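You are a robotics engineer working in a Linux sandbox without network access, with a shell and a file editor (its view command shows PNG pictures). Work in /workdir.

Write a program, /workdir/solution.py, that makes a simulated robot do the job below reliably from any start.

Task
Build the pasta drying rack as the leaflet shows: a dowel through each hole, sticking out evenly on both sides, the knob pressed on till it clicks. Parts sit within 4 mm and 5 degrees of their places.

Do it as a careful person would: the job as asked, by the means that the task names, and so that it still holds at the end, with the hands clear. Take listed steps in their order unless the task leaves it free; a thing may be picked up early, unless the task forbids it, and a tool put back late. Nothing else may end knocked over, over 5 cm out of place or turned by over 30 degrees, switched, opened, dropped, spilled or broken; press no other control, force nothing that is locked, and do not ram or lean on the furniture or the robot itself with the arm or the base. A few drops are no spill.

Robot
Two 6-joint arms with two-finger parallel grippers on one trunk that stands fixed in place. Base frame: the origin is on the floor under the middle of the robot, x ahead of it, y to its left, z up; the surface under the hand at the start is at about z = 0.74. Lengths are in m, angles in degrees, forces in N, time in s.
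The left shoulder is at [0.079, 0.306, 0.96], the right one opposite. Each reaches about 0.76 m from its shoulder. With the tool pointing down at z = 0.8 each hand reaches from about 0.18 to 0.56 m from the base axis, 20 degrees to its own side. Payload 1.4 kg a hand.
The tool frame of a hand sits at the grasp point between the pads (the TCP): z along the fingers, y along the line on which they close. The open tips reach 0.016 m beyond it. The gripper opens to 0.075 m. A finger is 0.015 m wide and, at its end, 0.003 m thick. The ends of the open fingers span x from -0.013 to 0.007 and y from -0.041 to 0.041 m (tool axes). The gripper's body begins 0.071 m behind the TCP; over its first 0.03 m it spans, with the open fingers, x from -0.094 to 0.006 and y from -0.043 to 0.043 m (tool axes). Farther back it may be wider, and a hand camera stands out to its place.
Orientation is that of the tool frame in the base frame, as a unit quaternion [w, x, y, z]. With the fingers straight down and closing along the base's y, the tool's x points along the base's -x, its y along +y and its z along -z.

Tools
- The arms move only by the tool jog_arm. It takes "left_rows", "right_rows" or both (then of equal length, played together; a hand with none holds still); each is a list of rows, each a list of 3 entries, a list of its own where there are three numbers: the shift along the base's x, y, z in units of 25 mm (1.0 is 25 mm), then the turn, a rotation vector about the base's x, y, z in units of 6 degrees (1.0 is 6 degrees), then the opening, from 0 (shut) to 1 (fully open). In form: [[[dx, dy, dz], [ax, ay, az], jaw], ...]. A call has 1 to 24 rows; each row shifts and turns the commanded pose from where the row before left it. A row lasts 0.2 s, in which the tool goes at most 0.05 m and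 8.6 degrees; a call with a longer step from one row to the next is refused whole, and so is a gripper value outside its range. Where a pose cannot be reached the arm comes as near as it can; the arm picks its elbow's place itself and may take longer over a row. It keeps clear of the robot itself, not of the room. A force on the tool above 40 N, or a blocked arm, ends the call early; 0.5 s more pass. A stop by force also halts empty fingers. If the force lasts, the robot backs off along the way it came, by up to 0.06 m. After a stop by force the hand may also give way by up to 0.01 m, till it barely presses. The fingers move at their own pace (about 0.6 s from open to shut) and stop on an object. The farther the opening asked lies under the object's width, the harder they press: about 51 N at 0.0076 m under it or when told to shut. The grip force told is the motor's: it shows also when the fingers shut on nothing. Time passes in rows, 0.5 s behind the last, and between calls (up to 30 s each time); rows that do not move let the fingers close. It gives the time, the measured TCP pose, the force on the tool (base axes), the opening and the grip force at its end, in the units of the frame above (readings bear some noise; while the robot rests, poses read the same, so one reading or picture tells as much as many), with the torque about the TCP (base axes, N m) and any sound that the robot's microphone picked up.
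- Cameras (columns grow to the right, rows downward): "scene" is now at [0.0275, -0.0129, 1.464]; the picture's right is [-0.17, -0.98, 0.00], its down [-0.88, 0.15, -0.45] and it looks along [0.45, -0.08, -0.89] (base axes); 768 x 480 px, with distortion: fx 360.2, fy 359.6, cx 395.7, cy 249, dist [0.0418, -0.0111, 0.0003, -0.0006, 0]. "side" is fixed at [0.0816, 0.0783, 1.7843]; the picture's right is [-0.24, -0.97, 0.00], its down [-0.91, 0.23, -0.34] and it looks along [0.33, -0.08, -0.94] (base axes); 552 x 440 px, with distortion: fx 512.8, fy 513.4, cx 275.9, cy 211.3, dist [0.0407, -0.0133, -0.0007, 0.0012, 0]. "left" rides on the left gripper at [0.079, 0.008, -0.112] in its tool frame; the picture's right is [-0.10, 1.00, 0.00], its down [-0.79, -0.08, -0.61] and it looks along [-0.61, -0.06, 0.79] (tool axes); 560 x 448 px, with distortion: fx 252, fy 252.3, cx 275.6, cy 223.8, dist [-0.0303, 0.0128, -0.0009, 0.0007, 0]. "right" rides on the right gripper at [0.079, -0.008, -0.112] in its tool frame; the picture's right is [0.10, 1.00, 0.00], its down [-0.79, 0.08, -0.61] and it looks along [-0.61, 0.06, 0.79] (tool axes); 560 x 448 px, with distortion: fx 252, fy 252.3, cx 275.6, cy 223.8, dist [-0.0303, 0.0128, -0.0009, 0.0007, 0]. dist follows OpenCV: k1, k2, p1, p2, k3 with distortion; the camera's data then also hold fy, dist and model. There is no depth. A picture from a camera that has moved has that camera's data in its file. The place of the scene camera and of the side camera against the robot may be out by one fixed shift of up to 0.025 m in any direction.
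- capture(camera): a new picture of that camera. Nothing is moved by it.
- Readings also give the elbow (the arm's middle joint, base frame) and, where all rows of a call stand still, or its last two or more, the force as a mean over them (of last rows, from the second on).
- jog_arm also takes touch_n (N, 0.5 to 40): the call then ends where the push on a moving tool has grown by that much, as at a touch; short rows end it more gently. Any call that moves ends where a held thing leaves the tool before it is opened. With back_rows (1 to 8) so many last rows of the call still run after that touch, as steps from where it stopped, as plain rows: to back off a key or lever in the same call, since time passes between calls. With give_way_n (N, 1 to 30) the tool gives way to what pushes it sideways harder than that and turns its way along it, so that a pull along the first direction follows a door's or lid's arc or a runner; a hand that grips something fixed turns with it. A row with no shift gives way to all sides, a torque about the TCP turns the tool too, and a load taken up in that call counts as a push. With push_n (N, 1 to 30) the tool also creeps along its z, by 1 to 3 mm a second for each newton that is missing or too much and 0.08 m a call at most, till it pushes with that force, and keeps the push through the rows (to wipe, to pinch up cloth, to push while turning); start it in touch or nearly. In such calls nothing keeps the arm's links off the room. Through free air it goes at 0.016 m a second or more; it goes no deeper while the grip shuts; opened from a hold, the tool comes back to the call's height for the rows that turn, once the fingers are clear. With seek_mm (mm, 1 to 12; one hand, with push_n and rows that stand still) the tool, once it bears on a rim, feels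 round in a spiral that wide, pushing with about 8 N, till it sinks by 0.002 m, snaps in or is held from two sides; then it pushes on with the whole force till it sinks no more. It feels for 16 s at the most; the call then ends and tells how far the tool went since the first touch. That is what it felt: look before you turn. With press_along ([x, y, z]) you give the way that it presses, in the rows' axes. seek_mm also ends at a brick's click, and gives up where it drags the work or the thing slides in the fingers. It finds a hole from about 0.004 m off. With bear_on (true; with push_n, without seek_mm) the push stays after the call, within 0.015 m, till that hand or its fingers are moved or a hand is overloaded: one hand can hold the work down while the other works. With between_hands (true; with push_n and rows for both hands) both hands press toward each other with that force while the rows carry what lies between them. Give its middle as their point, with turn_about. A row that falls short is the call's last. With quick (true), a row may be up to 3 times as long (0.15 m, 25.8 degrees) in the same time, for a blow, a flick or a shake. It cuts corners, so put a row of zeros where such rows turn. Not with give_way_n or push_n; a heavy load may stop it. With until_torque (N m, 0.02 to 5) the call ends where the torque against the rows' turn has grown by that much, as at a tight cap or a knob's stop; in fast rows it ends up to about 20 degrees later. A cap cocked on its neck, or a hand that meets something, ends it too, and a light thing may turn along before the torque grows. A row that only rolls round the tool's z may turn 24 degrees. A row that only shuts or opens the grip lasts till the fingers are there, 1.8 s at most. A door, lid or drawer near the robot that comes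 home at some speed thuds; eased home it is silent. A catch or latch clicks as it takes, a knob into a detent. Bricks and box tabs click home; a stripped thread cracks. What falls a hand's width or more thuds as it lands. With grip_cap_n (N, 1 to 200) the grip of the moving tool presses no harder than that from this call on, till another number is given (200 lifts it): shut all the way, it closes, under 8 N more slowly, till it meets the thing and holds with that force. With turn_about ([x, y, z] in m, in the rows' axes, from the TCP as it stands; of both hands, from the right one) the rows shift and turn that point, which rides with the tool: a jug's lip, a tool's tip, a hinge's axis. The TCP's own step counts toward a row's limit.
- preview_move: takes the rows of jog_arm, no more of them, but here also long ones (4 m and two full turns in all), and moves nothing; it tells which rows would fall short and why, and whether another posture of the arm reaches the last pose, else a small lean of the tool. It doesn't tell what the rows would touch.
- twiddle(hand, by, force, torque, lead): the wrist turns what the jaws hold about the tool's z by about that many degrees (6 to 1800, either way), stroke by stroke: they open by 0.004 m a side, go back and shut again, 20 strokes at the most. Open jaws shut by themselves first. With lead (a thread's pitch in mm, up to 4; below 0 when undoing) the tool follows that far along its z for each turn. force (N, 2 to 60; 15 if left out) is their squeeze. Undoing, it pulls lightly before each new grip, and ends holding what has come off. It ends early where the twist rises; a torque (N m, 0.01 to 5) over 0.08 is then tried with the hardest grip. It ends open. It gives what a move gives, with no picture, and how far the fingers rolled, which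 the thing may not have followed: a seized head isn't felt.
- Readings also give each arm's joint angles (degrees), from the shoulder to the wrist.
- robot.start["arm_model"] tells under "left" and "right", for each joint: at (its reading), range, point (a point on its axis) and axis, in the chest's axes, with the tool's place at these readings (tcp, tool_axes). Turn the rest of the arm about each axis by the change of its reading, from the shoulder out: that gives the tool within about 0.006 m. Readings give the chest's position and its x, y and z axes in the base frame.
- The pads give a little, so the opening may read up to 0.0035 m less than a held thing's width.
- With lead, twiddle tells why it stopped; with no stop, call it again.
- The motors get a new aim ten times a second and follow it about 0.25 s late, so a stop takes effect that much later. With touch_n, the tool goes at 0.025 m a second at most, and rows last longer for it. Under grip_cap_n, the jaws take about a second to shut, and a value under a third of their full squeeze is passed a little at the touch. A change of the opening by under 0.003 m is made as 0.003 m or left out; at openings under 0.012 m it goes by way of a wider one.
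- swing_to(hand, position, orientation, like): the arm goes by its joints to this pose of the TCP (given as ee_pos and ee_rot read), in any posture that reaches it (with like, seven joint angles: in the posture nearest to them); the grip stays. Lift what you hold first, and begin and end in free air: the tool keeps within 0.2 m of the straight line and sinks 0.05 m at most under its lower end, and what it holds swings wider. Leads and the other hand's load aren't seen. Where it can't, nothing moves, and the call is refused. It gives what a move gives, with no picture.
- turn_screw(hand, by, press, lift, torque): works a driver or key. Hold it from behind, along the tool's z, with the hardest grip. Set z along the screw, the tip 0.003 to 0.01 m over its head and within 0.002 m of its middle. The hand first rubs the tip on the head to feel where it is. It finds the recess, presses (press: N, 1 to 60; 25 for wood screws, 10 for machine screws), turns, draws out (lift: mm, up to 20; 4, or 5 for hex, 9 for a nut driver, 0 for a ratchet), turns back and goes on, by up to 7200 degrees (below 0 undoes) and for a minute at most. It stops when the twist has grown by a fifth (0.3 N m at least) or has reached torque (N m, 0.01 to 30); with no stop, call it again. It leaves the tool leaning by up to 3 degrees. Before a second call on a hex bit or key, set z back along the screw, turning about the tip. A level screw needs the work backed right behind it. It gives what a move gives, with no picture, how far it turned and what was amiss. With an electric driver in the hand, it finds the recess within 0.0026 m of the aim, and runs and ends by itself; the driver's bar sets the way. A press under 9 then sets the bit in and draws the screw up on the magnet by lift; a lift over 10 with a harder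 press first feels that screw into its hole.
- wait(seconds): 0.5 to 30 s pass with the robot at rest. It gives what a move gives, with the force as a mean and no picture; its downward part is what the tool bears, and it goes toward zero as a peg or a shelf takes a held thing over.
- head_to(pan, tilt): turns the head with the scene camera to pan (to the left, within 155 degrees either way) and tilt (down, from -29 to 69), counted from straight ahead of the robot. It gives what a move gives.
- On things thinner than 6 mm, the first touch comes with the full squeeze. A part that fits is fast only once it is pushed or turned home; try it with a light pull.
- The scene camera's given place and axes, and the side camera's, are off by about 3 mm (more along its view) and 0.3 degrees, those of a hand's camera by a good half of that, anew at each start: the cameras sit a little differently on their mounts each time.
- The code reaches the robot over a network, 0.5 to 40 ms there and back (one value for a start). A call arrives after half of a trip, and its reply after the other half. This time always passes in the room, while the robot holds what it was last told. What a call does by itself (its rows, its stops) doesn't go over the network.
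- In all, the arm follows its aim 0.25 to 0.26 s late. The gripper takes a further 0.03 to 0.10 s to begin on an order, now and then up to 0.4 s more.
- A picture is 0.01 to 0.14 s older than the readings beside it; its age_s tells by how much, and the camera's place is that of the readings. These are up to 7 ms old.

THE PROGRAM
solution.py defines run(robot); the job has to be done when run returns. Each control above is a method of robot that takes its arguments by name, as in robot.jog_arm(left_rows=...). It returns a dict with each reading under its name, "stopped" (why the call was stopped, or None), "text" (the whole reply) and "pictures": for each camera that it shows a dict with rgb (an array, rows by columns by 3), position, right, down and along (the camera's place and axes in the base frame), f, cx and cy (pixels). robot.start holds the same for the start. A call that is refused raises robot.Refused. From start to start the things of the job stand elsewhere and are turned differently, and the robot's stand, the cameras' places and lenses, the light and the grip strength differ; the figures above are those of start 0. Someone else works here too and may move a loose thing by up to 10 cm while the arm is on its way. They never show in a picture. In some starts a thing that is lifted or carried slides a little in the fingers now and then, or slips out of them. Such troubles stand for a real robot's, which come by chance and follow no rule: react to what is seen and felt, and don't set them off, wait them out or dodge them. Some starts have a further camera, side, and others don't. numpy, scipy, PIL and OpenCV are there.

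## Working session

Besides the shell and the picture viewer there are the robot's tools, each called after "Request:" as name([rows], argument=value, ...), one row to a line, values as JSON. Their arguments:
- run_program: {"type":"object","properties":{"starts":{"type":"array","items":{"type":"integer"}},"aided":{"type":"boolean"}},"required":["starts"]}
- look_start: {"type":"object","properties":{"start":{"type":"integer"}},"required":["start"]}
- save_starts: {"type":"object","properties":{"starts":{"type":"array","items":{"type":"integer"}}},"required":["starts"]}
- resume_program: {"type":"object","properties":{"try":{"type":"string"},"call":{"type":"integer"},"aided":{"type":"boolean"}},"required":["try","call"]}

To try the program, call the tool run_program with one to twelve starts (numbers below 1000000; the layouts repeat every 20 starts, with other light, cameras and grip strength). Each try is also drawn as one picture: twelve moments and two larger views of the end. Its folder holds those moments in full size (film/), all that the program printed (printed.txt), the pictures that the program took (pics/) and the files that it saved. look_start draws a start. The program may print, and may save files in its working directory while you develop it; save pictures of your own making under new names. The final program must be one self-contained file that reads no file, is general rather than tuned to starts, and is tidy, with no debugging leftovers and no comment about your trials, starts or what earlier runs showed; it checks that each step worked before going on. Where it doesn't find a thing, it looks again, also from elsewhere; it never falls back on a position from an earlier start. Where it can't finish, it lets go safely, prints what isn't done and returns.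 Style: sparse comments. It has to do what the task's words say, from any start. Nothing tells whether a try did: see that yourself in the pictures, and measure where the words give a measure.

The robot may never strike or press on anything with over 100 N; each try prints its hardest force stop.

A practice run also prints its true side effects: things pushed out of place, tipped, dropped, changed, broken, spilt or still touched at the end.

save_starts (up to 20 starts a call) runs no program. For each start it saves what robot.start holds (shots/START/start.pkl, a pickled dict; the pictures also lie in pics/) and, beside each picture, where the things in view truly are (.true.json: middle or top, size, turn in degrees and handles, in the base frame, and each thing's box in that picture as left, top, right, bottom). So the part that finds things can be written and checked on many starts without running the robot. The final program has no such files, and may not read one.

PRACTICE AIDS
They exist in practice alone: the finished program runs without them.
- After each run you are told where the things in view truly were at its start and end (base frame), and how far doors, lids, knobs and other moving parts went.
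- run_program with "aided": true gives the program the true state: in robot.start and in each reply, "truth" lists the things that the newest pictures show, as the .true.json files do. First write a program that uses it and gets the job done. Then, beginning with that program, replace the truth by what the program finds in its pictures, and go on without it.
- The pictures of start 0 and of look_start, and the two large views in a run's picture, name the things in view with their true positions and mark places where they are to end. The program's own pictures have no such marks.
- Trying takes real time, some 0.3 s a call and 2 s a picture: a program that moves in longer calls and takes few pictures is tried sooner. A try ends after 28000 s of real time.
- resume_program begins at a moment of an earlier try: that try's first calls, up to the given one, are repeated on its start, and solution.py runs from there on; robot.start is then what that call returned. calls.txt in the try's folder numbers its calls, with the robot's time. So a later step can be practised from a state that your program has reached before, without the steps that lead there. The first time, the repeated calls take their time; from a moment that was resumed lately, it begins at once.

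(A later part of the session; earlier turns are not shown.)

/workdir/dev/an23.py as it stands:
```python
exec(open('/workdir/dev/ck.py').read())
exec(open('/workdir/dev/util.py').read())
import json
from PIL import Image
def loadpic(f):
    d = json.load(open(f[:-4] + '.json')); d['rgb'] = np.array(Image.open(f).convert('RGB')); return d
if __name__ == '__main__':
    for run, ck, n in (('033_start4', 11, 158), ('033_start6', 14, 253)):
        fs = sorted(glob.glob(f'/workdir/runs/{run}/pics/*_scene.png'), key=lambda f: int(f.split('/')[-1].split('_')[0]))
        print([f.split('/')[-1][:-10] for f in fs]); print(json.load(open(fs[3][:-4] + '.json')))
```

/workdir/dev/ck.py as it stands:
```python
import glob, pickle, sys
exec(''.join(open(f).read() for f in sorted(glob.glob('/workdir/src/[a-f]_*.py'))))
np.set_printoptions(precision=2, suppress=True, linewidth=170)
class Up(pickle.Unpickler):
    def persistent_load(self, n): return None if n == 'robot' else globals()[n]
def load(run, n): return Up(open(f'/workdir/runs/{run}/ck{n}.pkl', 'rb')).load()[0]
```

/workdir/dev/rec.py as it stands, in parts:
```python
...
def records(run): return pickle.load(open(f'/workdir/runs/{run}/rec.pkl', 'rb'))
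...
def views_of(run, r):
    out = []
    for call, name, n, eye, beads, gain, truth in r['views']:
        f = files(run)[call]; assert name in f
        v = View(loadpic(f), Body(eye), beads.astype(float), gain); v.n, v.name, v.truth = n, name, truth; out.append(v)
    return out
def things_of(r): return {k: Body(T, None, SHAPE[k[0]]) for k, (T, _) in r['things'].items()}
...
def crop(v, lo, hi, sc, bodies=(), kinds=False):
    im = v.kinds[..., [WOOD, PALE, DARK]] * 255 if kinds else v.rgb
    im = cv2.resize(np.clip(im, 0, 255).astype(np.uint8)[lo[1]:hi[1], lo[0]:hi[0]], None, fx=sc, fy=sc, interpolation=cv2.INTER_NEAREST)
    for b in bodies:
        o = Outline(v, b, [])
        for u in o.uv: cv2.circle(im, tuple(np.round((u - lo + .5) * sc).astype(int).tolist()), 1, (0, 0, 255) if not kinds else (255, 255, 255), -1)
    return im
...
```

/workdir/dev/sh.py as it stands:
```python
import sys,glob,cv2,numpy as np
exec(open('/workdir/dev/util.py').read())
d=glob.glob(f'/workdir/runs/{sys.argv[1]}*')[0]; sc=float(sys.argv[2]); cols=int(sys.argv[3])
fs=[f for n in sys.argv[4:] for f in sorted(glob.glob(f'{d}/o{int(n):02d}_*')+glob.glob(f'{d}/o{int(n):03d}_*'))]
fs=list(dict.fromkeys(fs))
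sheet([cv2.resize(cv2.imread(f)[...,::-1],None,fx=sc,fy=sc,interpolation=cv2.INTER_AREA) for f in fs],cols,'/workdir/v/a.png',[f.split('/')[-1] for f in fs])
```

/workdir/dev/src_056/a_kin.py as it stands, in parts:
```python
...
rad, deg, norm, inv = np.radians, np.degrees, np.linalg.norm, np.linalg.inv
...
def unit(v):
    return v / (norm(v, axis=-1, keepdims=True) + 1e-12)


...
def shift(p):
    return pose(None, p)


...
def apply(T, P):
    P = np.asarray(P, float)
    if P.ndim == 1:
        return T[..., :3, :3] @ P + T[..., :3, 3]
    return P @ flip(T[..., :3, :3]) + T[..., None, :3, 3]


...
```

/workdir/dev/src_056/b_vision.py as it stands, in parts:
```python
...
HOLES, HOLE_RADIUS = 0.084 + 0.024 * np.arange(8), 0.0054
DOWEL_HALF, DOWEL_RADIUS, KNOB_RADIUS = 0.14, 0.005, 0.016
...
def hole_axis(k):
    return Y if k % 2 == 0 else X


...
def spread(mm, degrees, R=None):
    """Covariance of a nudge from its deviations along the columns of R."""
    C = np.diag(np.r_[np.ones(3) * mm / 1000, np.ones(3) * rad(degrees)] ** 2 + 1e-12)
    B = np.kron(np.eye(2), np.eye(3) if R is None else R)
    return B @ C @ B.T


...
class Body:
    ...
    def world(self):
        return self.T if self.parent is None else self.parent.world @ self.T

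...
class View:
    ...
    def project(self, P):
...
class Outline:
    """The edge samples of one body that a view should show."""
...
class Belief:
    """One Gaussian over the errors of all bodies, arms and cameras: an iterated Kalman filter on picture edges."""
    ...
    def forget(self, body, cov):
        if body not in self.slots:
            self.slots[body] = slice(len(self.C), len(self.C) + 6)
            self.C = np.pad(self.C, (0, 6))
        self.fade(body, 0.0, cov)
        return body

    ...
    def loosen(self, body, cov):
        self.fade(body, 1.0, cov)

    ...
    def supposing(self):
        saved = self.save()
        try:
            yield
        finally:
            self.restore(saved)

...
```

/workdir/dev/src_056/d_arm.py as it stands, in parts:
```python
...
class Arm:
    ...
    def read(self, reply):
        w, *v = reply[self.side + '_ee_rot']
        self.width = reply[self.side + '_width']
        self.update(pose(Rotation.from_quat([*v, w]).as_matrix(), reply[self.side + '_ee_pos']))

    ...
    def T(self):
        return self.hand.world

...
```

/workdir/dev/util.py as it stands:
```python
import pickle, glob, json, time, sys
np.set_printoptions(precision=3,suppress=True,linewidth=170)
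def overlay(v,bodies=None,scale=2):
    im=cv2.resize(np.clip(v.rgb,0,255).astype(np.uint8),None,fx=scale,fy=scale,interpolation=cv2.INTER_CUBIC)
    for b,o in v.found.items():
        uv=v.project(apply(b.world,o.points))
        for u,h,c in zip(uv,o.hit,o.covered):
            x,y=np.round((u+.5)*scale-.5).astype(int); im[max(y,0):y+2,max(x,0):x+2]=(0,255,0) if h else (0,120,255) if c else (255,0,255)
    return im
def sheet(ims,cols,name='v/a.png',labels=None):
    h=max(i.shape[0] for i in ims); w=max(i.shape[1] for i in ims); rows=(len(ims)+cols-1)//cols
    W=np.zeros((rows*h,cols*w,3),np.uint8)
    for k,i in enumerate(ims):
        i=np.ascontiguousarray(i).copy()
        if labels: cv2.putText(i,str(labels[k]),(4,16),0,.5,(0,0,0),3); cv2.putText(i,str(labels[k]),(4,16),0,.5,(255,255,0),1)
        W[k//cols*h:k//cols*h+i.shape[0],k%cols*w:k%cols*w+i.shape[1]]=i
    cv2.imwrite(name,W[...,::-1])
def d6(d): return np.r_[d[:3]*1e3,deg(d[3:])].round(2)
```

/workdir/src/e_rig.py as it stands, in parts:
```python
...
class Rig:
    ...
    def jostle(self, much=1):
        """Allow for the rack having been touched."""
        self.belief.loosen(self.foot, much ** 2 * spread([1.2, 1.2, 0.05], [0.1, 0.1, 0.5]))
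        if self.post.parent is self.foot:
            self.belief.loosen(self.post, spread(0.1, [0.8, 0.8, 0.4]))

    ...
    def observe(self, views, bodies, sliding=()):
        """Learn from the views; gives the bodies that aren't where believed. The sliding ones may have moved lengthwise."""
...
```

```bash
cd /workdir && grep -H "slipped" runs/*/log.txt runs/*/printed.txt 2>/dev/null | cut -c1-260; ls runs | wc -l; for d in runs/05[248]_* runs/03[57]_*; do echo -n "$(basename $d): "; grep -h "inhand" $d/log.txt | awk '{printf "%s ", $0}' | sed 's/  */ /g' | cut -c1-330; echo; done
```

```text
runs/037_start33/log.txt: 110.8 TROUBLE the foot slipped out of the right hand @ ['place_foot:1632', 'move:1593', 'fetch:1489', 'pick:1443', 'back_off:993', 'shift:890', 'play:882', 'feel:1113']
runs/038_start32/log.txt: 492.5 TROUBLE the dowel slipped out of the left hand @ ['thread:1764', 'clear_knob:1641', 'empty_hands:1476', 'set_aside:1471', 'put_down:1450', 'go:978', 'play:882', 'feel:1113']
runs/054_start39/log.txt: 220.8 TROUBLE the dowel slipped out of the left hand @ ['thread:1804', 'fetch:1520', 'pick:1471', 'back_off:1014', 'shift:898', 'play:890', 'feel:1134']
runs/031_start4/printed.txt: 543.4 TROUBLE the dowel slipped out of the left hand @ ['thread:1589', 'fetch:1372', 'pick:1346', 'back_off:930', 'shift:839', 'play:832', 'feel:1031']
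102
052_start29: 
054_start20: 
054_start21: 
054_start22:  361.0 inhand 84 85 d1 [-6.1 -0.3 1.4 0. 1. 0.1] 490.7 inhand 127 128 d5 [-3.8 -0. 0. -0. 0.8 -0. ] 554.2 inhand 148 149 d7 [-26. -1.1 -0.2 0. 0. -0.1] 567.9 inhand 152 d7 [28.9 -0. 1.8 0. 0.5 0.2] 691.1 inhand 192 193 d6 [-37.8 -0.7 5.8 0. 0.4 -0. ] 703.6 inhand 196 d6 [ 2.7 0. 3.6 -0. 0.2 0. ] 705.1 inhand 197 d6 [ 0.9 -0.1 -0

054_start24:  181.0 inhand 34 35 k [-2.6 -1.5 -2.1 0.2 -0.8 0. ] 219.8 inhand 43 44 d0 [ 0.9 -0.2 3.6 -0. 0.7 -0. ] 294.4 inhand 66 d3 [-4.1 -0.1 3.3 0. 1. 0.2] 656.3 inhand 188 d2 [-14.4 0.1 2.7 0. -0. 0. ] 667.3 inhand 190 d2 [-11. 0.1 2.1 -0. -0. -0. ] 678.6 inhand 192 d2 [-11.2 0. 2.2 0. -0.1 0. ] 684.0 inhand 193 d2 [39.4 0.2 -7.8 -0. 0

054_start29:  159.7 inhand 27 p [-1.4 -0.3 -0.1 0.1 4. 0.3] 410.9 inhand 113 114 d7 [ 2.8 0. -3.2 -0. -0.4 -0.1] 

054_start32:  274.9 inhand 61 62 d0 [-1.9 0.1 -3.2 0. -1.8 0.1] 279.9 inhand 63 d0 [0.4 0.3 3.6 0. 1.1 0. ] 353.8 inhand 84 85 d7 [ 0.6 0.1 -3.5 -0. -2.1 -0.1] 426.2 inhand 107 108 d3 [-0.3 0.1 -3.7 0.1 -2.7 -0.1] 579.9 inhand 156 d4 [-3.1 0.5 5.1 0. 0.8 -0.1] 731.1 inhand 207 d6 [-4.1 0. 1. 0. -0.1 0.3] 

054_start37:  164.9 inhand 23 24 p [ 5.7 0.1 3.3 0.4 -1.9 -0.1] 623.8 inhand 179 180 d2 [ 3.2 0.4 4.4 0.2 12.4 -0.2] 

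054_start38: 
054_start39:  392.6 inhand 91 92 d7 [-3.6 0.1 0.5 -0. 0.1 -0. ] 587.0 inhand 157 d2 [-3. 0. 2.5 -0. 0.6 0.1] 

058_start13: 
058_start22:  289.7 inhand 62 63 d2 [-4.2 -0.2 0.7 0. 1.1 0.1] 510.0 inhand 137 d7 [-3.6 0.1 1.9 0. -0.2 0.2] 628.0 inhand 179 180 d6 [ 5.9 0. -0.8 -0. 0.4 -0.1] 

035_start1:  214.2 inhand 42 43 d0 [-1.7 -0.3 3.2 0. 1.2 0.1] 345.3 inhand 86 87 d6 [-2.2 -0.2 3.2 0. 1.3 0.1] 467.3 inhand 126 127 d2 [-2.7 0.8 -2.7 -0. -0.5 -0.1] 591.9 inhand 170 171 d1 [-4.2 0.1 -1.4 -0. -0.3 -0. ] 

035_start3:  190.8 inhand 36 37 k [-2.1 -0. 5.5 0.7 0.6 -0.7] 332.5 inhand 82 83 d6 [-3.7 -0.1 -0. -0. 0.3 -0.1] 529.0 inhand 150 151 d3 [-1.5 -0.1 -0.3 0. 2.9 -0.1] 621.0 inhand 180 181 d5 [-3.5 -0.1 -1.2 0. 0.3 0. ] 

035_start5:  113.8 inhand 12 13 k [-1.6 0.6 3.1 0.5 -3.1 -0.1] 214.8 inhand 42 43 d4 [-4.1 -0.5 6. -0. -0.5 -0.2] 339.9 inhand 83 84 d7 [-0.2 0.1 3.7 0. -0.2 -0.2] 367.1 inhand 88 89 d7 [ 4.9 -0.2 3.8 0. 1.4 -0.2] 400.0 inhand 100 d7 [-4.6 0.3 0.9 -0. -0.5 0.4] 1552.6 inhand 323 324 k [-5.2 2.1 8.6 -0.2 2. 0.2] 1573.1 inhand 333 334 k [ 2. 

035_start6:  111.9 inhand 14 15 k [-5.4 0.1 10.6 -0.4 2.1 0.2] 384.0 inhand 93 94 d6 [-1.5 -0.3 3.3 0. 0.9 0.1] 511.2 inhand 134 135 d7 [-3.4 0.7 -1. -0.2 2.2 -0.6] 515.2 inhand 136 137 d7 [ 1.8 -0.5 3.2 -0.2 -4.4 0.4] 661.6 inhand 181 182 d3 [-3.5 -0.1 0.7 -0. 0.5 -0. ] 1011.8 inhand 261 262 k [-5.2 0.1 10. 0. 1.8 -0. ] 1046.7 inhand 279 2

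035_start7:  184.1 inhand 35 36 d4 [-7.4 0.1 -0.8 -0. 0.2 -0.1] 250.0 inhand 51 52 k [-2.2 -0.4 3.3 -0.3 0.8 0.3] 286.8 inhand 62 d4 [-4.3 -0. 2.2 0. 0.5 0. ] 422.5 inhand 104 105 d7 [-5.5 0.1 -2. -0. 0.8 -0.1] 600.5 inhand 162 163 d3 [ 4. 0.1 3.1 -0.2 4.9 -0.4] 603.7 inhand 164 165 d3 [-0.7 -0.1 -1.9 0.1 -3.2 0.5] 611.2 inhand 166 d3 [-3.7

035_start8:  327.1 inhand 71 72 d1 [ 4.6 -0. -0.7 -0. -0.8 -0. ] 333.9 inhand 73 d1 [ 2.5 -0. -2.9 0. -0.2 -0. ] 432.6 inhand 97 98 d7 [-3.7 0.3 -2.1 0. -0.8 0.2] 563.5 inhand 139 140 d2 [-3.8 -0.3 -0.2 -0. -0.1 -0.1] 827.1 inhand 213 214 d6 [-4. -1.3 -0.7 0.1 0.1 0.3] 

037_start29:  160.1 inhand 30 p [-2.2 -0.6 0.2 0.4 4.9 0.2] 278.7 inhand 77 d3 [ 4.2 -0. -2.3 -0.4 -0.4 -0.2] 281.9 inhand 78 d3 [-0.2 -0. 1.2 0. -2.6 -0. ] 284.2 inhand 79 d3 [-4. 0. 1.9 0.1 -0.1 0.2] 300.2 inhand 84 d3 [-0.1 -0. 0.3 0. -2.3 0. ] 305.8 inhand 86 d3 [-0.1 -0. 0.7 0. -3. -0. ] 312.1 inhand 88 d3 [-0.1 -0. 0.8 0. -3.1 -0.1] 31

037_start30:  107.5 inhand 14 15 p [ 0.3 -0.1 2. 0. 3. 0. ] 

037_start31:  213.6 inhand 41 42 d1 [-1.6 -0.3 3.5 0. 0.2 0.1] 348.1 inhand 81 82 d7 [ 0.6 -0.4 3.5 0. 0.7 0. ] 478.3 inhand 122 123 d4 [-0.2 -0.4 3.8 0. 0. 0.3] 609.2 inhand 168 169 d0 [-3.7 1.1 -0.7 -0. 0.4 -0.1] 

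037_start32:  233.9 inhand 41 d4 [ 0.8 -0.8 3.8 -0. 0.8 0.2] 262.8 inhand 53 d4 [ 6.1 -0.1 -0.8 -0. -0.2 -0.1] 290.8 inhand 63 d4 [ 3.9 -0. -1.2 0. -0.1 -0. ] 328.3 inhand 77 d4 [ 4.7 0.1 -1.5 0. -0.1 -0. ] 553.3 inhand 134 d4 [-1.9 -0.7 1.1 -1.1 1.7 1.2] 559.6 inhand 136 d4 [-0.5 -0.6 -1.8 -0.1 4.1 1. ] 568.9 inhand 139 d4 [ 1.9 0.6 -0.2 0.

037_start33:  399.2 inhand 91 d5 [ 3.3 -0. 2.6 -0. -0.2 -0.2] 467.1 inhand 112 113 d3 [-0. -0.1 -2.6 -0. -2.8 0. ] 471.9 inhand 114 d3 [3.8 0.1 2.9 0.2 2.1 0.3] 546.9 inhand 138 d1 [ 1.8 -0.2 4.5 -0. 1.2 0.3] 699.1 inhand 192 d0 [ 1. -0.2 4.4 -0. 0.9 0.1] 

037_start34:  287.2 inhand 63 d1 [ 3.7 -0.1 2.7 0. 1. 0.1] 354.4 inhand 85 86 d5 [-3.6 -0. 1.8 -0. 0.5 0. ] 

037_start35:  228.8 inhand 42 43 d2 [ 0. -0.1 -0.1 -0. -3. 0.3] 621.3 inhand 170 171 d0 [-3.4 0.1 1.3 -0. 0.6 -0. ] 684.5 inhand 190 191 d7 [ 0.5 -0.3 -2. -0.1 -3.3 -0.3] 

037_start36:  609.8 inhand 174 175 d1 [-3.7 0.4 -0.5 0. 0.7 -0.2] 692.9 inhand 202 d6 [-2.7 0.2 3.7 -0. 0. 0. ] 
```

```bash
cd /workdir && python dev/sh.py 058_start13 1.1 2 262 263
```

```text
(no output)
```

View /workdir/v/a.png

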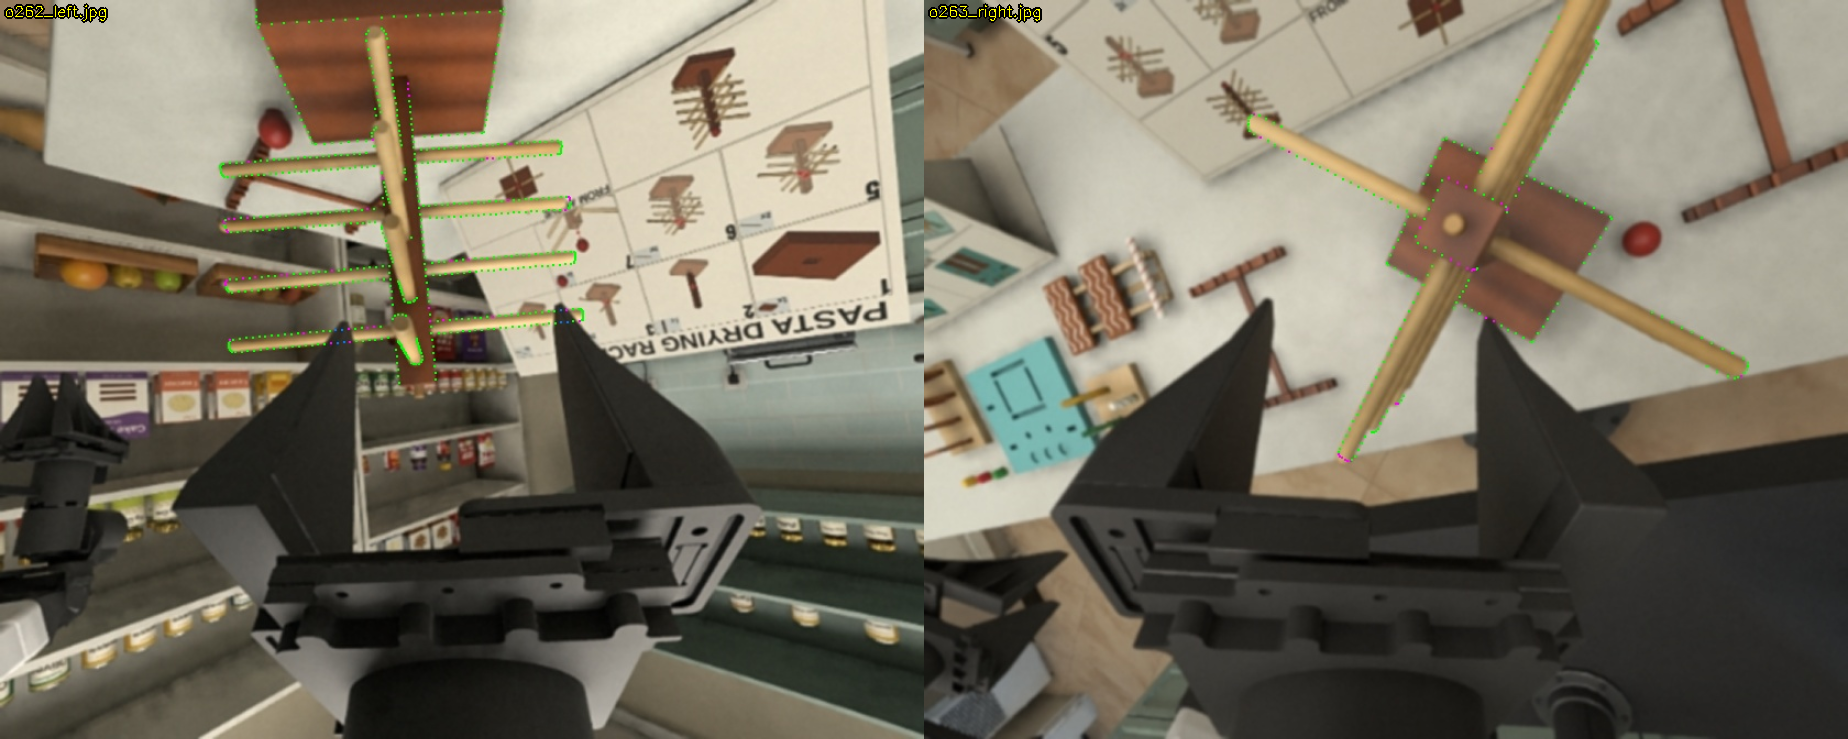

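```bash
cd /workdir && cat dev/an40.py; ls dev; ls runs/058_start13/pics | head -8; du -sh runs; df -h . | tail -1
```

```text
exec(open('/workdir/dev/ck.py').read())
import re, collections
tab = collections.defaultdict(list)
def terr(r, name):
    T = r['things'][name][0]
    truth = [o for v in r['views'] for o in v[6]]
    t = [np.array(o['centre']) for o in truth if o['name'] == 'long dowel']
    if not t: return None
    e = min((T[:3, 3] - p for p in t), key=lambda e: norm(np.cross(e, T[:3, 0])) + .2 * norm(e))
    return e
for d in sorted(sum([glob.glob(f'/workdir/runs/{r}_start*') for r in sys.argv[1:]], [])):
    try: rec = pickle.load(open(d + '/rec.pkl', 'rb'))
    except Exception: continue
    lines = open(d + '/log.txt').read().split('\n')
    for i, l in enumerate(lines):
        m = re.match(r'\s*([\d.]+)\s+slid (\d+)( \d+)? (\w+) (-?\d+)', l)
        if not m or m[4] != 'dowel': continue
        rs = [r for r in rec if r['views'][0][2] == int(m[2])]
        if not rs: continue
        r = rs[0]
        nxt = next((x for x in lines[i+1:i+4] if f'ERR {m[2]}' in x), '')
        errs = [float(x) for x in re.findall(r' d\d \[\s*(-?[\d.]+)', nxt)]
        w = [x for x in r['where'] if x not in ('confirm', 'observe', '<lambda>')]
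        tab[w[-1]].append('%s:%s %s>%s' % (d[-11:].replace('_start', '/'), m[2], m[5], '%.0f' % max(errs, key=abs) if errs else 'ok'))
for k, v in tab.items(): print('##', k, len(v)); print(' | '.join(v))
an1.pkl
an1.py
an10.py
an11.py
an12.py
an13.py
an14.py
an15.py
an16.py
an17.py
an18.py
an19.py
an2.py
an20.py
an21.py
an22.py
an23.py
an24.py
an25.py
an26.py
an27.py
an28.py
an29.pkl
an29.py
an3.py
an30.py
an31.py
an32.py
an33.py
an34.py
an35.py
an36.py
an4.py
an40.py
an41.py
an42.py
an43.py
an5.py
an6.py
b_vision_035.py
ck.py
col.py
collect.py
e18a.py
edit.py
exp1.py
exp10.py
exp11.py
exp12.py
exp13.py
exp14.py
exp15.py
exp16.py
exp17.py
exp18.py
exp19.py
exp2.py
exp20.py
exp3.py
exp4.py
exp5.py
exp6.py
exp7.py
exp8.py
exp9.py
exp9b.py
expbase.py
fitknob.py
geo0.py
hook.py
kin0.py
lg.sh
lib1.py
lib2.py
lib2_old.py
lib2b.py
lib3.py
mk.sh
off.py
off2.py
rec.py
scan.sh
self.pkl
sh.py
src_030
src_036
src_037
src_052
src_056
t1.py
t_kin.py
util.py
zoomknob.py
000_left.json
000_left.png
000_right.json
000_right.png
000_scene.json
000_scene.png
000_side.json
000_side.png
6.8G	runs
/dev/vda        252G  8.5G   73G  11% /
```

```bash
cd /workdir && cat dev/ck.py dev/rec.py
```

```text
import glob, pickle, sys
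exec(''.join(open(f).read() for f in sorted(glob.glob('/workdir/src/[a-f]_*.py'))))
np.set_printoptions(precision=2, suppress=True, linewidth=170)
class Up(pickle.Unpickler):
    def persistent_load(self, n): return None if n == 'robot' else globals()[n]
def load(run, n): return Up(open(f'/workdir/runs/{run}/ck{n}.pkl', 'rb')).load()[0]
exec(open('/workdir/dev/an23.py').read().split("if __name__")[0])
import os
SHAPE = dict(f=FOOT, p=POST, k=KNOB, d=DOWEL)
def records(run): return pickle.load(open(f'/workdir/runs/{run}/rec.pkl', 'rb'))
import functools
@functools.lru_cache(None)
def files(run):
    fs = sorted((f for f in glob.glob(f'/workdir/runs/{run}/pics/*.png') if '/000_' not in f), key=lambda f: int(f.split('/')[-1].split('_')[0]))
    calls = [int(l.split()[0]) for l in open(f'/workdir/runs/{run}/calls.txt') if 'capture' in l]
    assert len(fs) == len(calls), (len(fs), len(calls))
    return dict(zip(calls, fs))
def views_of(run, r):
    out = []
    for call, name, n, eye, beads, gain, truth in r['views']:
        f = files(run)[call]; assert name in f
        v = View(loadpic(f), Body(eye), beads.astype(float), gain); v.n, v.name, v.truth = n, name, truth; out.append(v)
    return out
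def things_of(r): return {k: Body(T, None, SHAPE[k[0]]) for k, (T, _) in r['things'].items()}
def rec_at(run, n): return [r for r in records(run) if any(v[2] == n for v in r['views'])][-1]
def crop(v, lo, hi, sc, bodies=(), kinds=False):
    im = v.kinds[..., [WOOD, PALE, DARK]] * 255 if kinds else v.rgb
    im = cv2.resize(np.clip(im, 0, 255).astype(np.uint8)[lo[1]:hi[1], lo[0]:hi[0]], None, fx=sc, fy=sc, interpolation=cv2.INTER_NEAREST)
    for b in bodies:
        o = Outline(v, b, [])
        for u in o.uv: cv2.circle(im, tuple(np.round((u - lo + .5) * sc).astype(int).tolist()), 1, (0, 0, 255) if not kinds else (255, 255, 255), -1)
    return im
def overlay(v, scale=1.5):
    im = cv2.resize(np.clip(v.rgb, 0, 255).astype(np.uint8), None, fx=scale, fy=scale, interpolation=cv2.INTER_CUBIC)
    for b, o in v.found.items():
        uv = v.project(apply(b.world, o.points))
        for u, h, c in zip(uv, o.hit, o.covered):
            x, y = np.round((u + .5) * scale - .5).astype(int); im[max(y, 0):y + 2, max(x, 0):x + 2] = (0, 255, 0) if h else (0, 120, 255) if c else (255, 0, 255)
    return im
def refit(vs, th, keys, mm=0.3, dg=0.1):
    B = Belief()
    for k in keys: B.forget(th[k], spread(mm, dg))
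    B.fit(vs, [th[k] for k in keys], list(th.values()))
    return {k: np.round(support(vs, th[k])).tolist() for k in keys}

def support(views, body):
    outlines = [v.found[body] for v in views if body in getattr(v, 'found', {})]
    return sum(o.weight @ o.hit for o in outlines), sum(o.weight @ ~o.covered for o in outlines)
_measure, _fit = Outline.measure, Belief.fit
def _m(self, reach): _measure(self, reach); self.view.found[self.body] = self
def _f(self, views, *a, **k):
    for v in views: v.found = {}
    return _fit(self, views, *a, **k)
Outline.measure, Belief.fit = _m, _f
```

```bash
cd /workdir && cat > dev/an44.py <<'E'
exec(open('/workdir/dev/rec.py').read())
import time
def stage(run, r):
    vs = views_of(run, r); j = Rig.__new__(Job); j.belief = B = Belief()
    th = things_of(r); j.foot, j.post = th['f'], th['p']; j.parts = list(th.values()); j.missing = []; j.holes = [None] * 8
    j.knob = th.get('k')
    for k, b in th.items():
        B.forget(b, spread(0, 0))
    for k, b in th.items():
        p = r['things'][k][1]
        if p == 'p':
            b.T, b.parent = inv(j.post.world) @ b.T, j.post
            if k[0] == 'd': j.holes[int(round((b.T[2, 3] - HOLES[0]) / .024))] = b; B.forget(b, spread([.3, .3, .3], [0, .3, .3], b.T[:3, :3]))
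    j.post.T, j.post.parent = inv(j.foot.T) @ j.post.T, j.foot
    B.forget(j.post, spread(.2, .2))
    for v in vs: B.forget(v.eye, spread(1, .25))
    truth = [o for v in vs for o in v.truth]
    post = [np.array(o['centre']) for o in truth if o['name'] == 'rack post']
    true = {}
    for k, d in enumerate(j.holes):
        t = [np.array(o['centre']) for o in truth if o['name'] == 'long dowel' and abs(o['centre'][2] - .832 - .024 * k) < .006]
        if d and t and post:
            true[k] = (t[0] - post[0] - j.post.world[:3, 2] * (HOLES[k] - .141)) @ (j.post.world[:3, :3] @ hole_axis(k))
    return j, vs, true
def est(j, k): return j.holes[k].T[:3, 3] @ hole_axis(k)
def cases(runs):
    for d in sorted(sum([glob.glob(f'/workdir/runs/{r}_start*') for r in runs], [])):
        run = d.split('/')[-1]
        try: rec = records(run)
        except Exception: continue
        m = [r for r in rec if r['where'][0] == 'measure' and len(r['views']) == 1 and r['step'] == 16][:4]
        for i, r in enumerate(m): yield run, r, i // 2
if __name__ == '__main__':
    out = []
    for run, r, row in cases(sys.argv[1].split(',')):
        j, vs, true = stage(run, r); v = vs[0]
        axis = j.post.world[:3, :3] @ hole_axis(row); s = unit(v.eye.place - apply(j.post.world, .168 * Z))
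        ends = [len([1 for e in (-1, 1) if (o.points[:, 0] * e > .1399).sum() > 2]) for o in (Outline(v, d, j.things) for d in j.holes[row::2] if d)]
        print(run, v.n, v.name[0], 'row', row, 'along %.2f up %.2f dist %.2f' % (s @ axis, s[2], norm(v.eye.place - apply(j.post.world, .168 * Z))), ends,
              'err', ['%.1f' % (1e3 * (est(j, k) - true[k])) for k in true if k % 2 == row], flush=True)
E
python dev/an44.py 052,054,058
```

```text
054_start20 219 l row 0 along -0.11 up 0.38 dist 0.33 [2, 2, 2, 2] err ['0.1', '0.0', '-1.1', '-1.3']
054_start20 220 r row 0 along 0.16 up 0.59 dist 0.34 [2, 2, 2, 2] err ['-0.4', '-0.2', '-0.3', '-0.2']
054_start20 221 l row 1 along 0.39 up 0.33 dist 0.32 [2, 2, 2, 2] err ['-0.3', '0.4', '0.4', '-0.0']
054_start20 222 r row 1 along 0.01 up 0.58 dist 0.26 [2, 2, 2, 2] err ['-0.3', '0.5', '0.2', '-0.0']
054_start21 226 l row 0 along -0.06 up 0.42 dist 0.35 [2, 2, 2, 2] err ['0.6', '-0.8', '-0.3', '-0.2']
054_start21 227 r row 0 along 0.14 up 0.97 dist 0.29 [2, 2, 2, 2] err ['0.6', '-0.4', '-0.3', '-0.8']
054_start21 228 l row 1 along 0.11 up 0.60 dist 0.32 [2, 2, 2, 2] err ['2.3', '0.7', '1.3', '0.9']
054_start21 229 r row 1 along 0.02 up 0.45 dist 0.36 [2, 2, 2, 2] err ['1.2', '0.6', '0.4', '0.4']
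054_start22 260 l row 0 along 0.19 up 0.73 dist 0.30 [2, 2, 2, 2] err ['1.0', '0.9', '0.4', '0.3']
054_start22 261 r row 0 along 0.03 up 0.78 dist 0.27 [2, 2, 2, 2] err ['0.9', '0.8', '0.6', '0.4']
054_start22 262 l row 1 along 0.06 up 0.47 dist 0.33 [2, 2, 2, 2] err ['-1.8', '0.4', '0.7', '2.1']
054_start22 263 r row 1 along -0.04 up 0.73 dist 0.32 [2, 2, 2, 2] err ['-0.0', '0.1', '-0.1', '1.0']
054_start24 221 l row 0 along 0.03 up 0.45 dist 0.36 [2, 2, 2, 2] err ['1.0', '0.6', '0.4', '0.1']
054_start24 222 r row 0 along 0.04 up 1.00 dist 0.32 [0, 0, 0, 2] err ['0.8', '1.1', '0.4', '0.4']
054_start24 223 l row 1 along 0.12 up 0.70 dist 0.30 [2, 2, 2, 2] err ['0.2', '-0.2', '-0.5', '-0.0']
054_start24 224 r row 1 along -0.01 up 0.48 dist 0.33 [2, 2, 2, 2] err ['0.1', '0.1', '0.3', '0.8']
054_start29 243 l row 0 along -0.03 up 0.64 dist 0.30 [2, 2, 2, 2] err ['-0.0', '0.0', '-0.9', '1.2']
054_start29 244 r row 0 along 0.15 up 0.09 dist 0.33 [2, 2, 2, 2] err ['-0.4', '0.5', '-0.1', '1.1']
054_start29 245 l row 1 along 0.45 up 0.39 dist 0.36 [1, 0, 2, 2] err ['-0.3', '-0.7', '-1.8', '-2.7']
054_start29 246 r row 1 along 0.09 up 0.43 dist 0.35 [2, 2, 2, 2] err ['-1.5', '-0.9', '-0.9', '-1.2']
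054_start32 224 l row 0 along 0.09 up 0.44 dist 0.29 [2, 2, 2, 2] err ['0.2', '0.7', '0.6', '0.1']
054_start32 225 r row 0 along 0.34 up 0.34 dist 0.33 [2, 2, 2, 2] err ['0.5', '0.7', '0.5', '0.5']
054_start32 226 l row 1 along 0.20 up 0.78 dist 0.29 [2, 2, 2, 2] err ['0.4', '0.0', '-0.4', '0.2']
054_start32 227 r row 1 along -0.03 up 0.49 dist 0.29 [2, 2, 2, 2] err ['1.1', '0.0', '-0.2', '-0.2']
054_start37 229 l row 0 along 0.01 up 0.55 dist 0.31 [2, 2, 2, 2] err ['-0.1', '-0.2', '-0.3', '-1.2']
054_start37 230 r row 0 along 0.25 up 0.10 dist 0.34 [2, 2, 2, 2] err ['-0.5', '0.6', '-0.2', '-0.8']
054_start37 231 l row 1 along 0.31 up 0.68 dist 0.27 [2, 2, 2, 2] err ['-0.1', '0.4', '-0.4', '0.2']
054_start37 232 r row 1 along -0.02 up 0.42 dist 0.30 [2, 2, 2, 2] err ['0.1', '0.1', '-0.4', '-0.1']
054_start38 226 l row 0 along 0.03 up 0.38 dist 0.35 [2, 2, 2, 2] err ['0.3', '-0.2', '-0.4', '-0.5']
054_start38 227 r row 0 along 0.23 up 0.50 dist 0.31 [2, 2, 2, 2] err ['0.1', '-0.4', '0.1', '0.2']
054_start38 228 l row 1 along 0.25 up 0.14 dist 0.32 [2, 2, 2, 2] err ['-0.2', '0.4', '0.3', '0.7']
054_start38 229 r row 1 along -0.04 up 0.48 dist 0.30 [2, 2, 2, 2] err ['-0.5', '0.3', '-0.6', '-0.1']
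054_start39 217 l row 0 along -0.05 up 0.24 dist 0.33 [2, 2, 2, 2] err ['1.1', '0.8', '-0.2', '-1.2']
054_start39 218 r row 0 along 0.22 up 0.86 dist 0.27 [2, 2, 2, 2] err ['-0.0', '0.3', '-0.1', '-0.7']
054_start39 219 l row 1 along 0.22 up 0.55 dist 0.29 [2, 2, 2, 2] err ['-0.5', '0.3', '0.1', '-0.4']
054_start39 220 r row 1 along 0.00 up 0.54 dist 0.32 [2, 2, 2, 2] err ['-0.4', '0.6', '-0.1', '-0.7']
058_start13 262 l row 0 along -0.04 up 0.36 dist 0.35 [2, 2, 2, 2] err ['0.2', '-4.4', '-1.9', '-1.8']
058_start13 263 r row 0 along 0.09 up 1.00 dist 0.29 [0, 0, 0, 2] err ['-0.3', '-4.5', '-1.6', '-0.9']
058_start13 264 l row 1 along 0.21 up 0.70 dist 0.26 [2, 2, 2, 2] err ['-0.0', '-0.5', '-0.6', '-1.3']
058_start13 265 r row 1 along 0.02 up 0.53 dist 0.29 [2, 2, 2, 2] err ['0.4', '-0.0', '-0.8', '-1.0']
058_start22 241 l row 0 along 0.21 up 0.26 dist 0.34 [2, 2, 2, 2] err ['0.9', '0.1', '-0.4', '-0.6']
058_start22 242 r row 0 along 0.06 up 0.59 dist 0.32 [2, 2, 2, 2] err ['0.7', '0.2', '-0.1', '0.7']
058_start22 243 l row 1 along 0.04 up 0.48 dist 0.29 [2, 2, 1, 2] err ['-0.4', '0.5', '1.1', '2.1']
058_start22 244 r row 1 along -0.07 up 0.82 dist 0.27 [2, 2, 2, 2] err ['-0.3', '0.2', '0.6', '1.5']
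```

```bash
cd /workdir && cat > dev/an45.py <<'E'
exec(open('/workdir/dev/an44.py').read().split("if __name__")[0])
def variant(name, j, vs, dowels):
    sig = float(name)
    for d in dowels: j.belief.loosen(d, spread([sig, .3, .3], [0, .8, .8], d.T[:3, :3]))
    return j.observe(vs, [j.foot] + j.rack, dowels)
if len(sys.argv) > 3: exec(open(sys.argv[3]).read())
res = {}
for run, r, row in cases(sys.argv[1].split(',')):
    j, vs, true = stage(run, r); v = vs[0]
    if unit(v.eye.place - apply(j.post.world, .168 * Z))[2] > .9: continue
    ks = [k for k in true if k % 2 == row]
    for rep in range(2):
        rng = np.random.default_rng(v.n + rep); delta = rng.permutation([-7, -4, 4, 7]) / 1000 if rep else rng.permutation([-5.5, -2, 2, 5.5]) / 1000
        for name in sys.argv[2].split(','):
            with j.belief.supposing():
                for k, d in zip(ks, delta): j.holes[k].T = shift(hole_axis(k) * (true[k] + d - est(j, k))) @ j.holes[k].T
                j.jostle(); variant(name, j, vs, [j.holes[k] for k in ks])
                for k, d in zip(ks, delta): res.setdefault(name, []).append((1e3 * d, 1e3 * (est(j, k) - true[k]), run[-2:], v.n, k))
for name, R in res.items():
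    e = np.array([x[1] for x in R]); d = np.array([x[0] for x in R])
    print(name, len(e), 'rms %.2f' % np.sqrt((e ** 2).mean()), '>1.5: %d >2.5: %d >4: %d' % tuple((abs(e) > t).sum() for t in (1.5, 2.5, 4)), 'kept %.2f' % ((e @ d) / (d @ d)))
    print('    ', ' '.join('%s/%d/%d:%.0f>%.1f' % (x[2], x[3], x[4], x[0], x[1]) for x in R if abs(x[1]) > 2.5)[:900])
E
time python dev/an45.py 054,058 1.5,3,5
```

```text
1.5 328 rms 2.09 >1.5: 129 >2.5: 63 >4: 26 kept 0.32
     20/219/0:7>2.8 20/219/4:4>2.6 20/219/6:-7>-2.9 20/220/4:7>4.4 20/221/3:-6>-3.2 20/221/3:-7>-4.2 20/221/7:7>4.4 20/222/7:6>4.8 20/222/7:-4>-4.7 21/226/6:-6>-4.5 21/226/0:-7>-3.5 21/226/4:7>4.1 21/228/1:-6>-3.4 21/228/1:7>4.6 21/228/7:-7>-6.5 21/229/7:-7>-7.2 22/261/0:7>3.1 22/262/1:-7>-2.5 22/262/5:7>2.8 22/262/7:4>3.0 24/221/6:7>3.1 24/223/7:7>3.8 24/224/7:7>2.6 29/244/4:7>3.7 29/245/5:6>3.2 29/245/1:-7>-4.5 29/246/5:-7>-5.3 32/224/6:7>3.1 32/225/4:-6>-4.5 32/225/4:7>6.1 32/227/1:-6>-2.5 32/227/1:-7>-3.6 32/227/3:7>3.3 37/229/4:7>4.6 37/229/6:-7>-5.9 37/230/6:-6>-2.7 37/230/2:-7>-3.5 38/226/0:-7>-6.3 38/228/1:7>6.1 38/228/7:-7>-4.6 38/229/5:7>3.1 38/229/7:-7>-3.5 39/217/0:7>2.6 39/217/6:-7>-2.9 39/218/6:-7>-3.3 39/219/1:7>2.6 39/219/7:-7>-3.3 39/220/3:-7>-5.1 13/262/4:7>5.4 13/262/6:4>3.4 13/264/3:7>3.2 13/264/5:-7>-3.7 13/265/5:-7>-3.1 22/241/0:-6>-2.6 22/241/2:-7>-4.3 22/242/2:-6>-4.3 
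3 328 rms 1.39 >1.5: 53 >2.5: 23 >4: 10 kept 0.17
     20/220/2:-7>-2.8 20/220/4:7>3.7 20/221/7:7>3.8 20/222/7:6>4.5 20/222/7:-4>-3.8 21/226/6:-6>-4.1 21/226/0:-7>-2.5 21/228/1:7>3.7 21/228/7:-7>-5.9 22/262/7:4>2.8 24/223/7:7>2.7 29/244/2:-7>-3.4 29/244/4:7>3.0 29/246/5:-7>-3.7 37/229/6:-7>-4.5 38/226/0:-7>-5.4 38/228/1:7>5.9 38/228/7:-7>-4.2 39/220/3:-7>-4.3 13/262/6:4>3.3 22/242/2:-7>-6.3 22/243/3:-6>-4.3 22/243/5:-4>-2.8
5 328 rms 1.40 >1.5: 48 >2.5: 24 >4: 11 kept 0.14
     20/220/4:7>3.5 20/221/7:7>3.3 20/222/7:6>4.4 20/222/7:-4>-3.6 21/226/6:-6>-4.1 21/228/1:7>3.5 21/228/7:-7>-5.9 21/229/5:7>2.9 22/262/7:2>2.5 22/262/7:4>2.7 29/244/4:7>2.9 29/246/5:-7>-3.5 32/224/4:-7>-3.3 32/226/1:-7>-3.3 37/229/6:-7>-4.1 37/231/7:-7>-8.2 37/232/1:-7>-3.3 38/226/0:-7>-5.2 38/228/1:7>5.9 38/228/7:-7>-4.1 39/220/3:-7>-4.6 22/242/2:-7>-6.3 22/243/3:-6>-4.1 22/243/5:-4>-2.7
real	1m59.957s
user	3m29.847s
sys	0m0.987s
```

```bash
cd /workdir && cat > dev/an46.py <<'E'
exec(open('/workdir/dev/an44.py').read().split("if __name__")[0])
exec(open('/workdir/dev/util.py').read())
ims, names = [], []
for a in sys.argv[1:]:
    s, n, k = a.split('/'); k = int(k); run = glob.glob(f'/workdir/runs/05[48]_start{s}')
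    for ru in run:
        ru = ru.split('/')[-1]
        rs = [r for r in records(ru) if r['views'][0][2] == int(n) and r['where'][0] == 'measure' and r['step'] == 16]
        if rs: break
    j, vs, true = stage(ru, rs[0]); v = vs[0]; d = j.holes[k]; d.T = shift(hole_axis(k) * (true[k] - est(j, k))) @ d.T
    for kinds in (False, True):
      for e in (-1, 1):
        c = np.clip(v.project(apply(d.world, e * DOWEL_HALF * X)).round().astype(int), 16, v.size - 17)
        ims.append(crop(v, c - 16, c + 16, 7, [d], kinds)); names.append(a)
sheet(ims, 8, '/workdir/v/a.png', names)
E
python dev/an46.py 20/222/7 21/228/7 38/226/0 22/242/2 38/228/1 39/220/3 13/262/2 21/226/6
```

```text
(no output)
```

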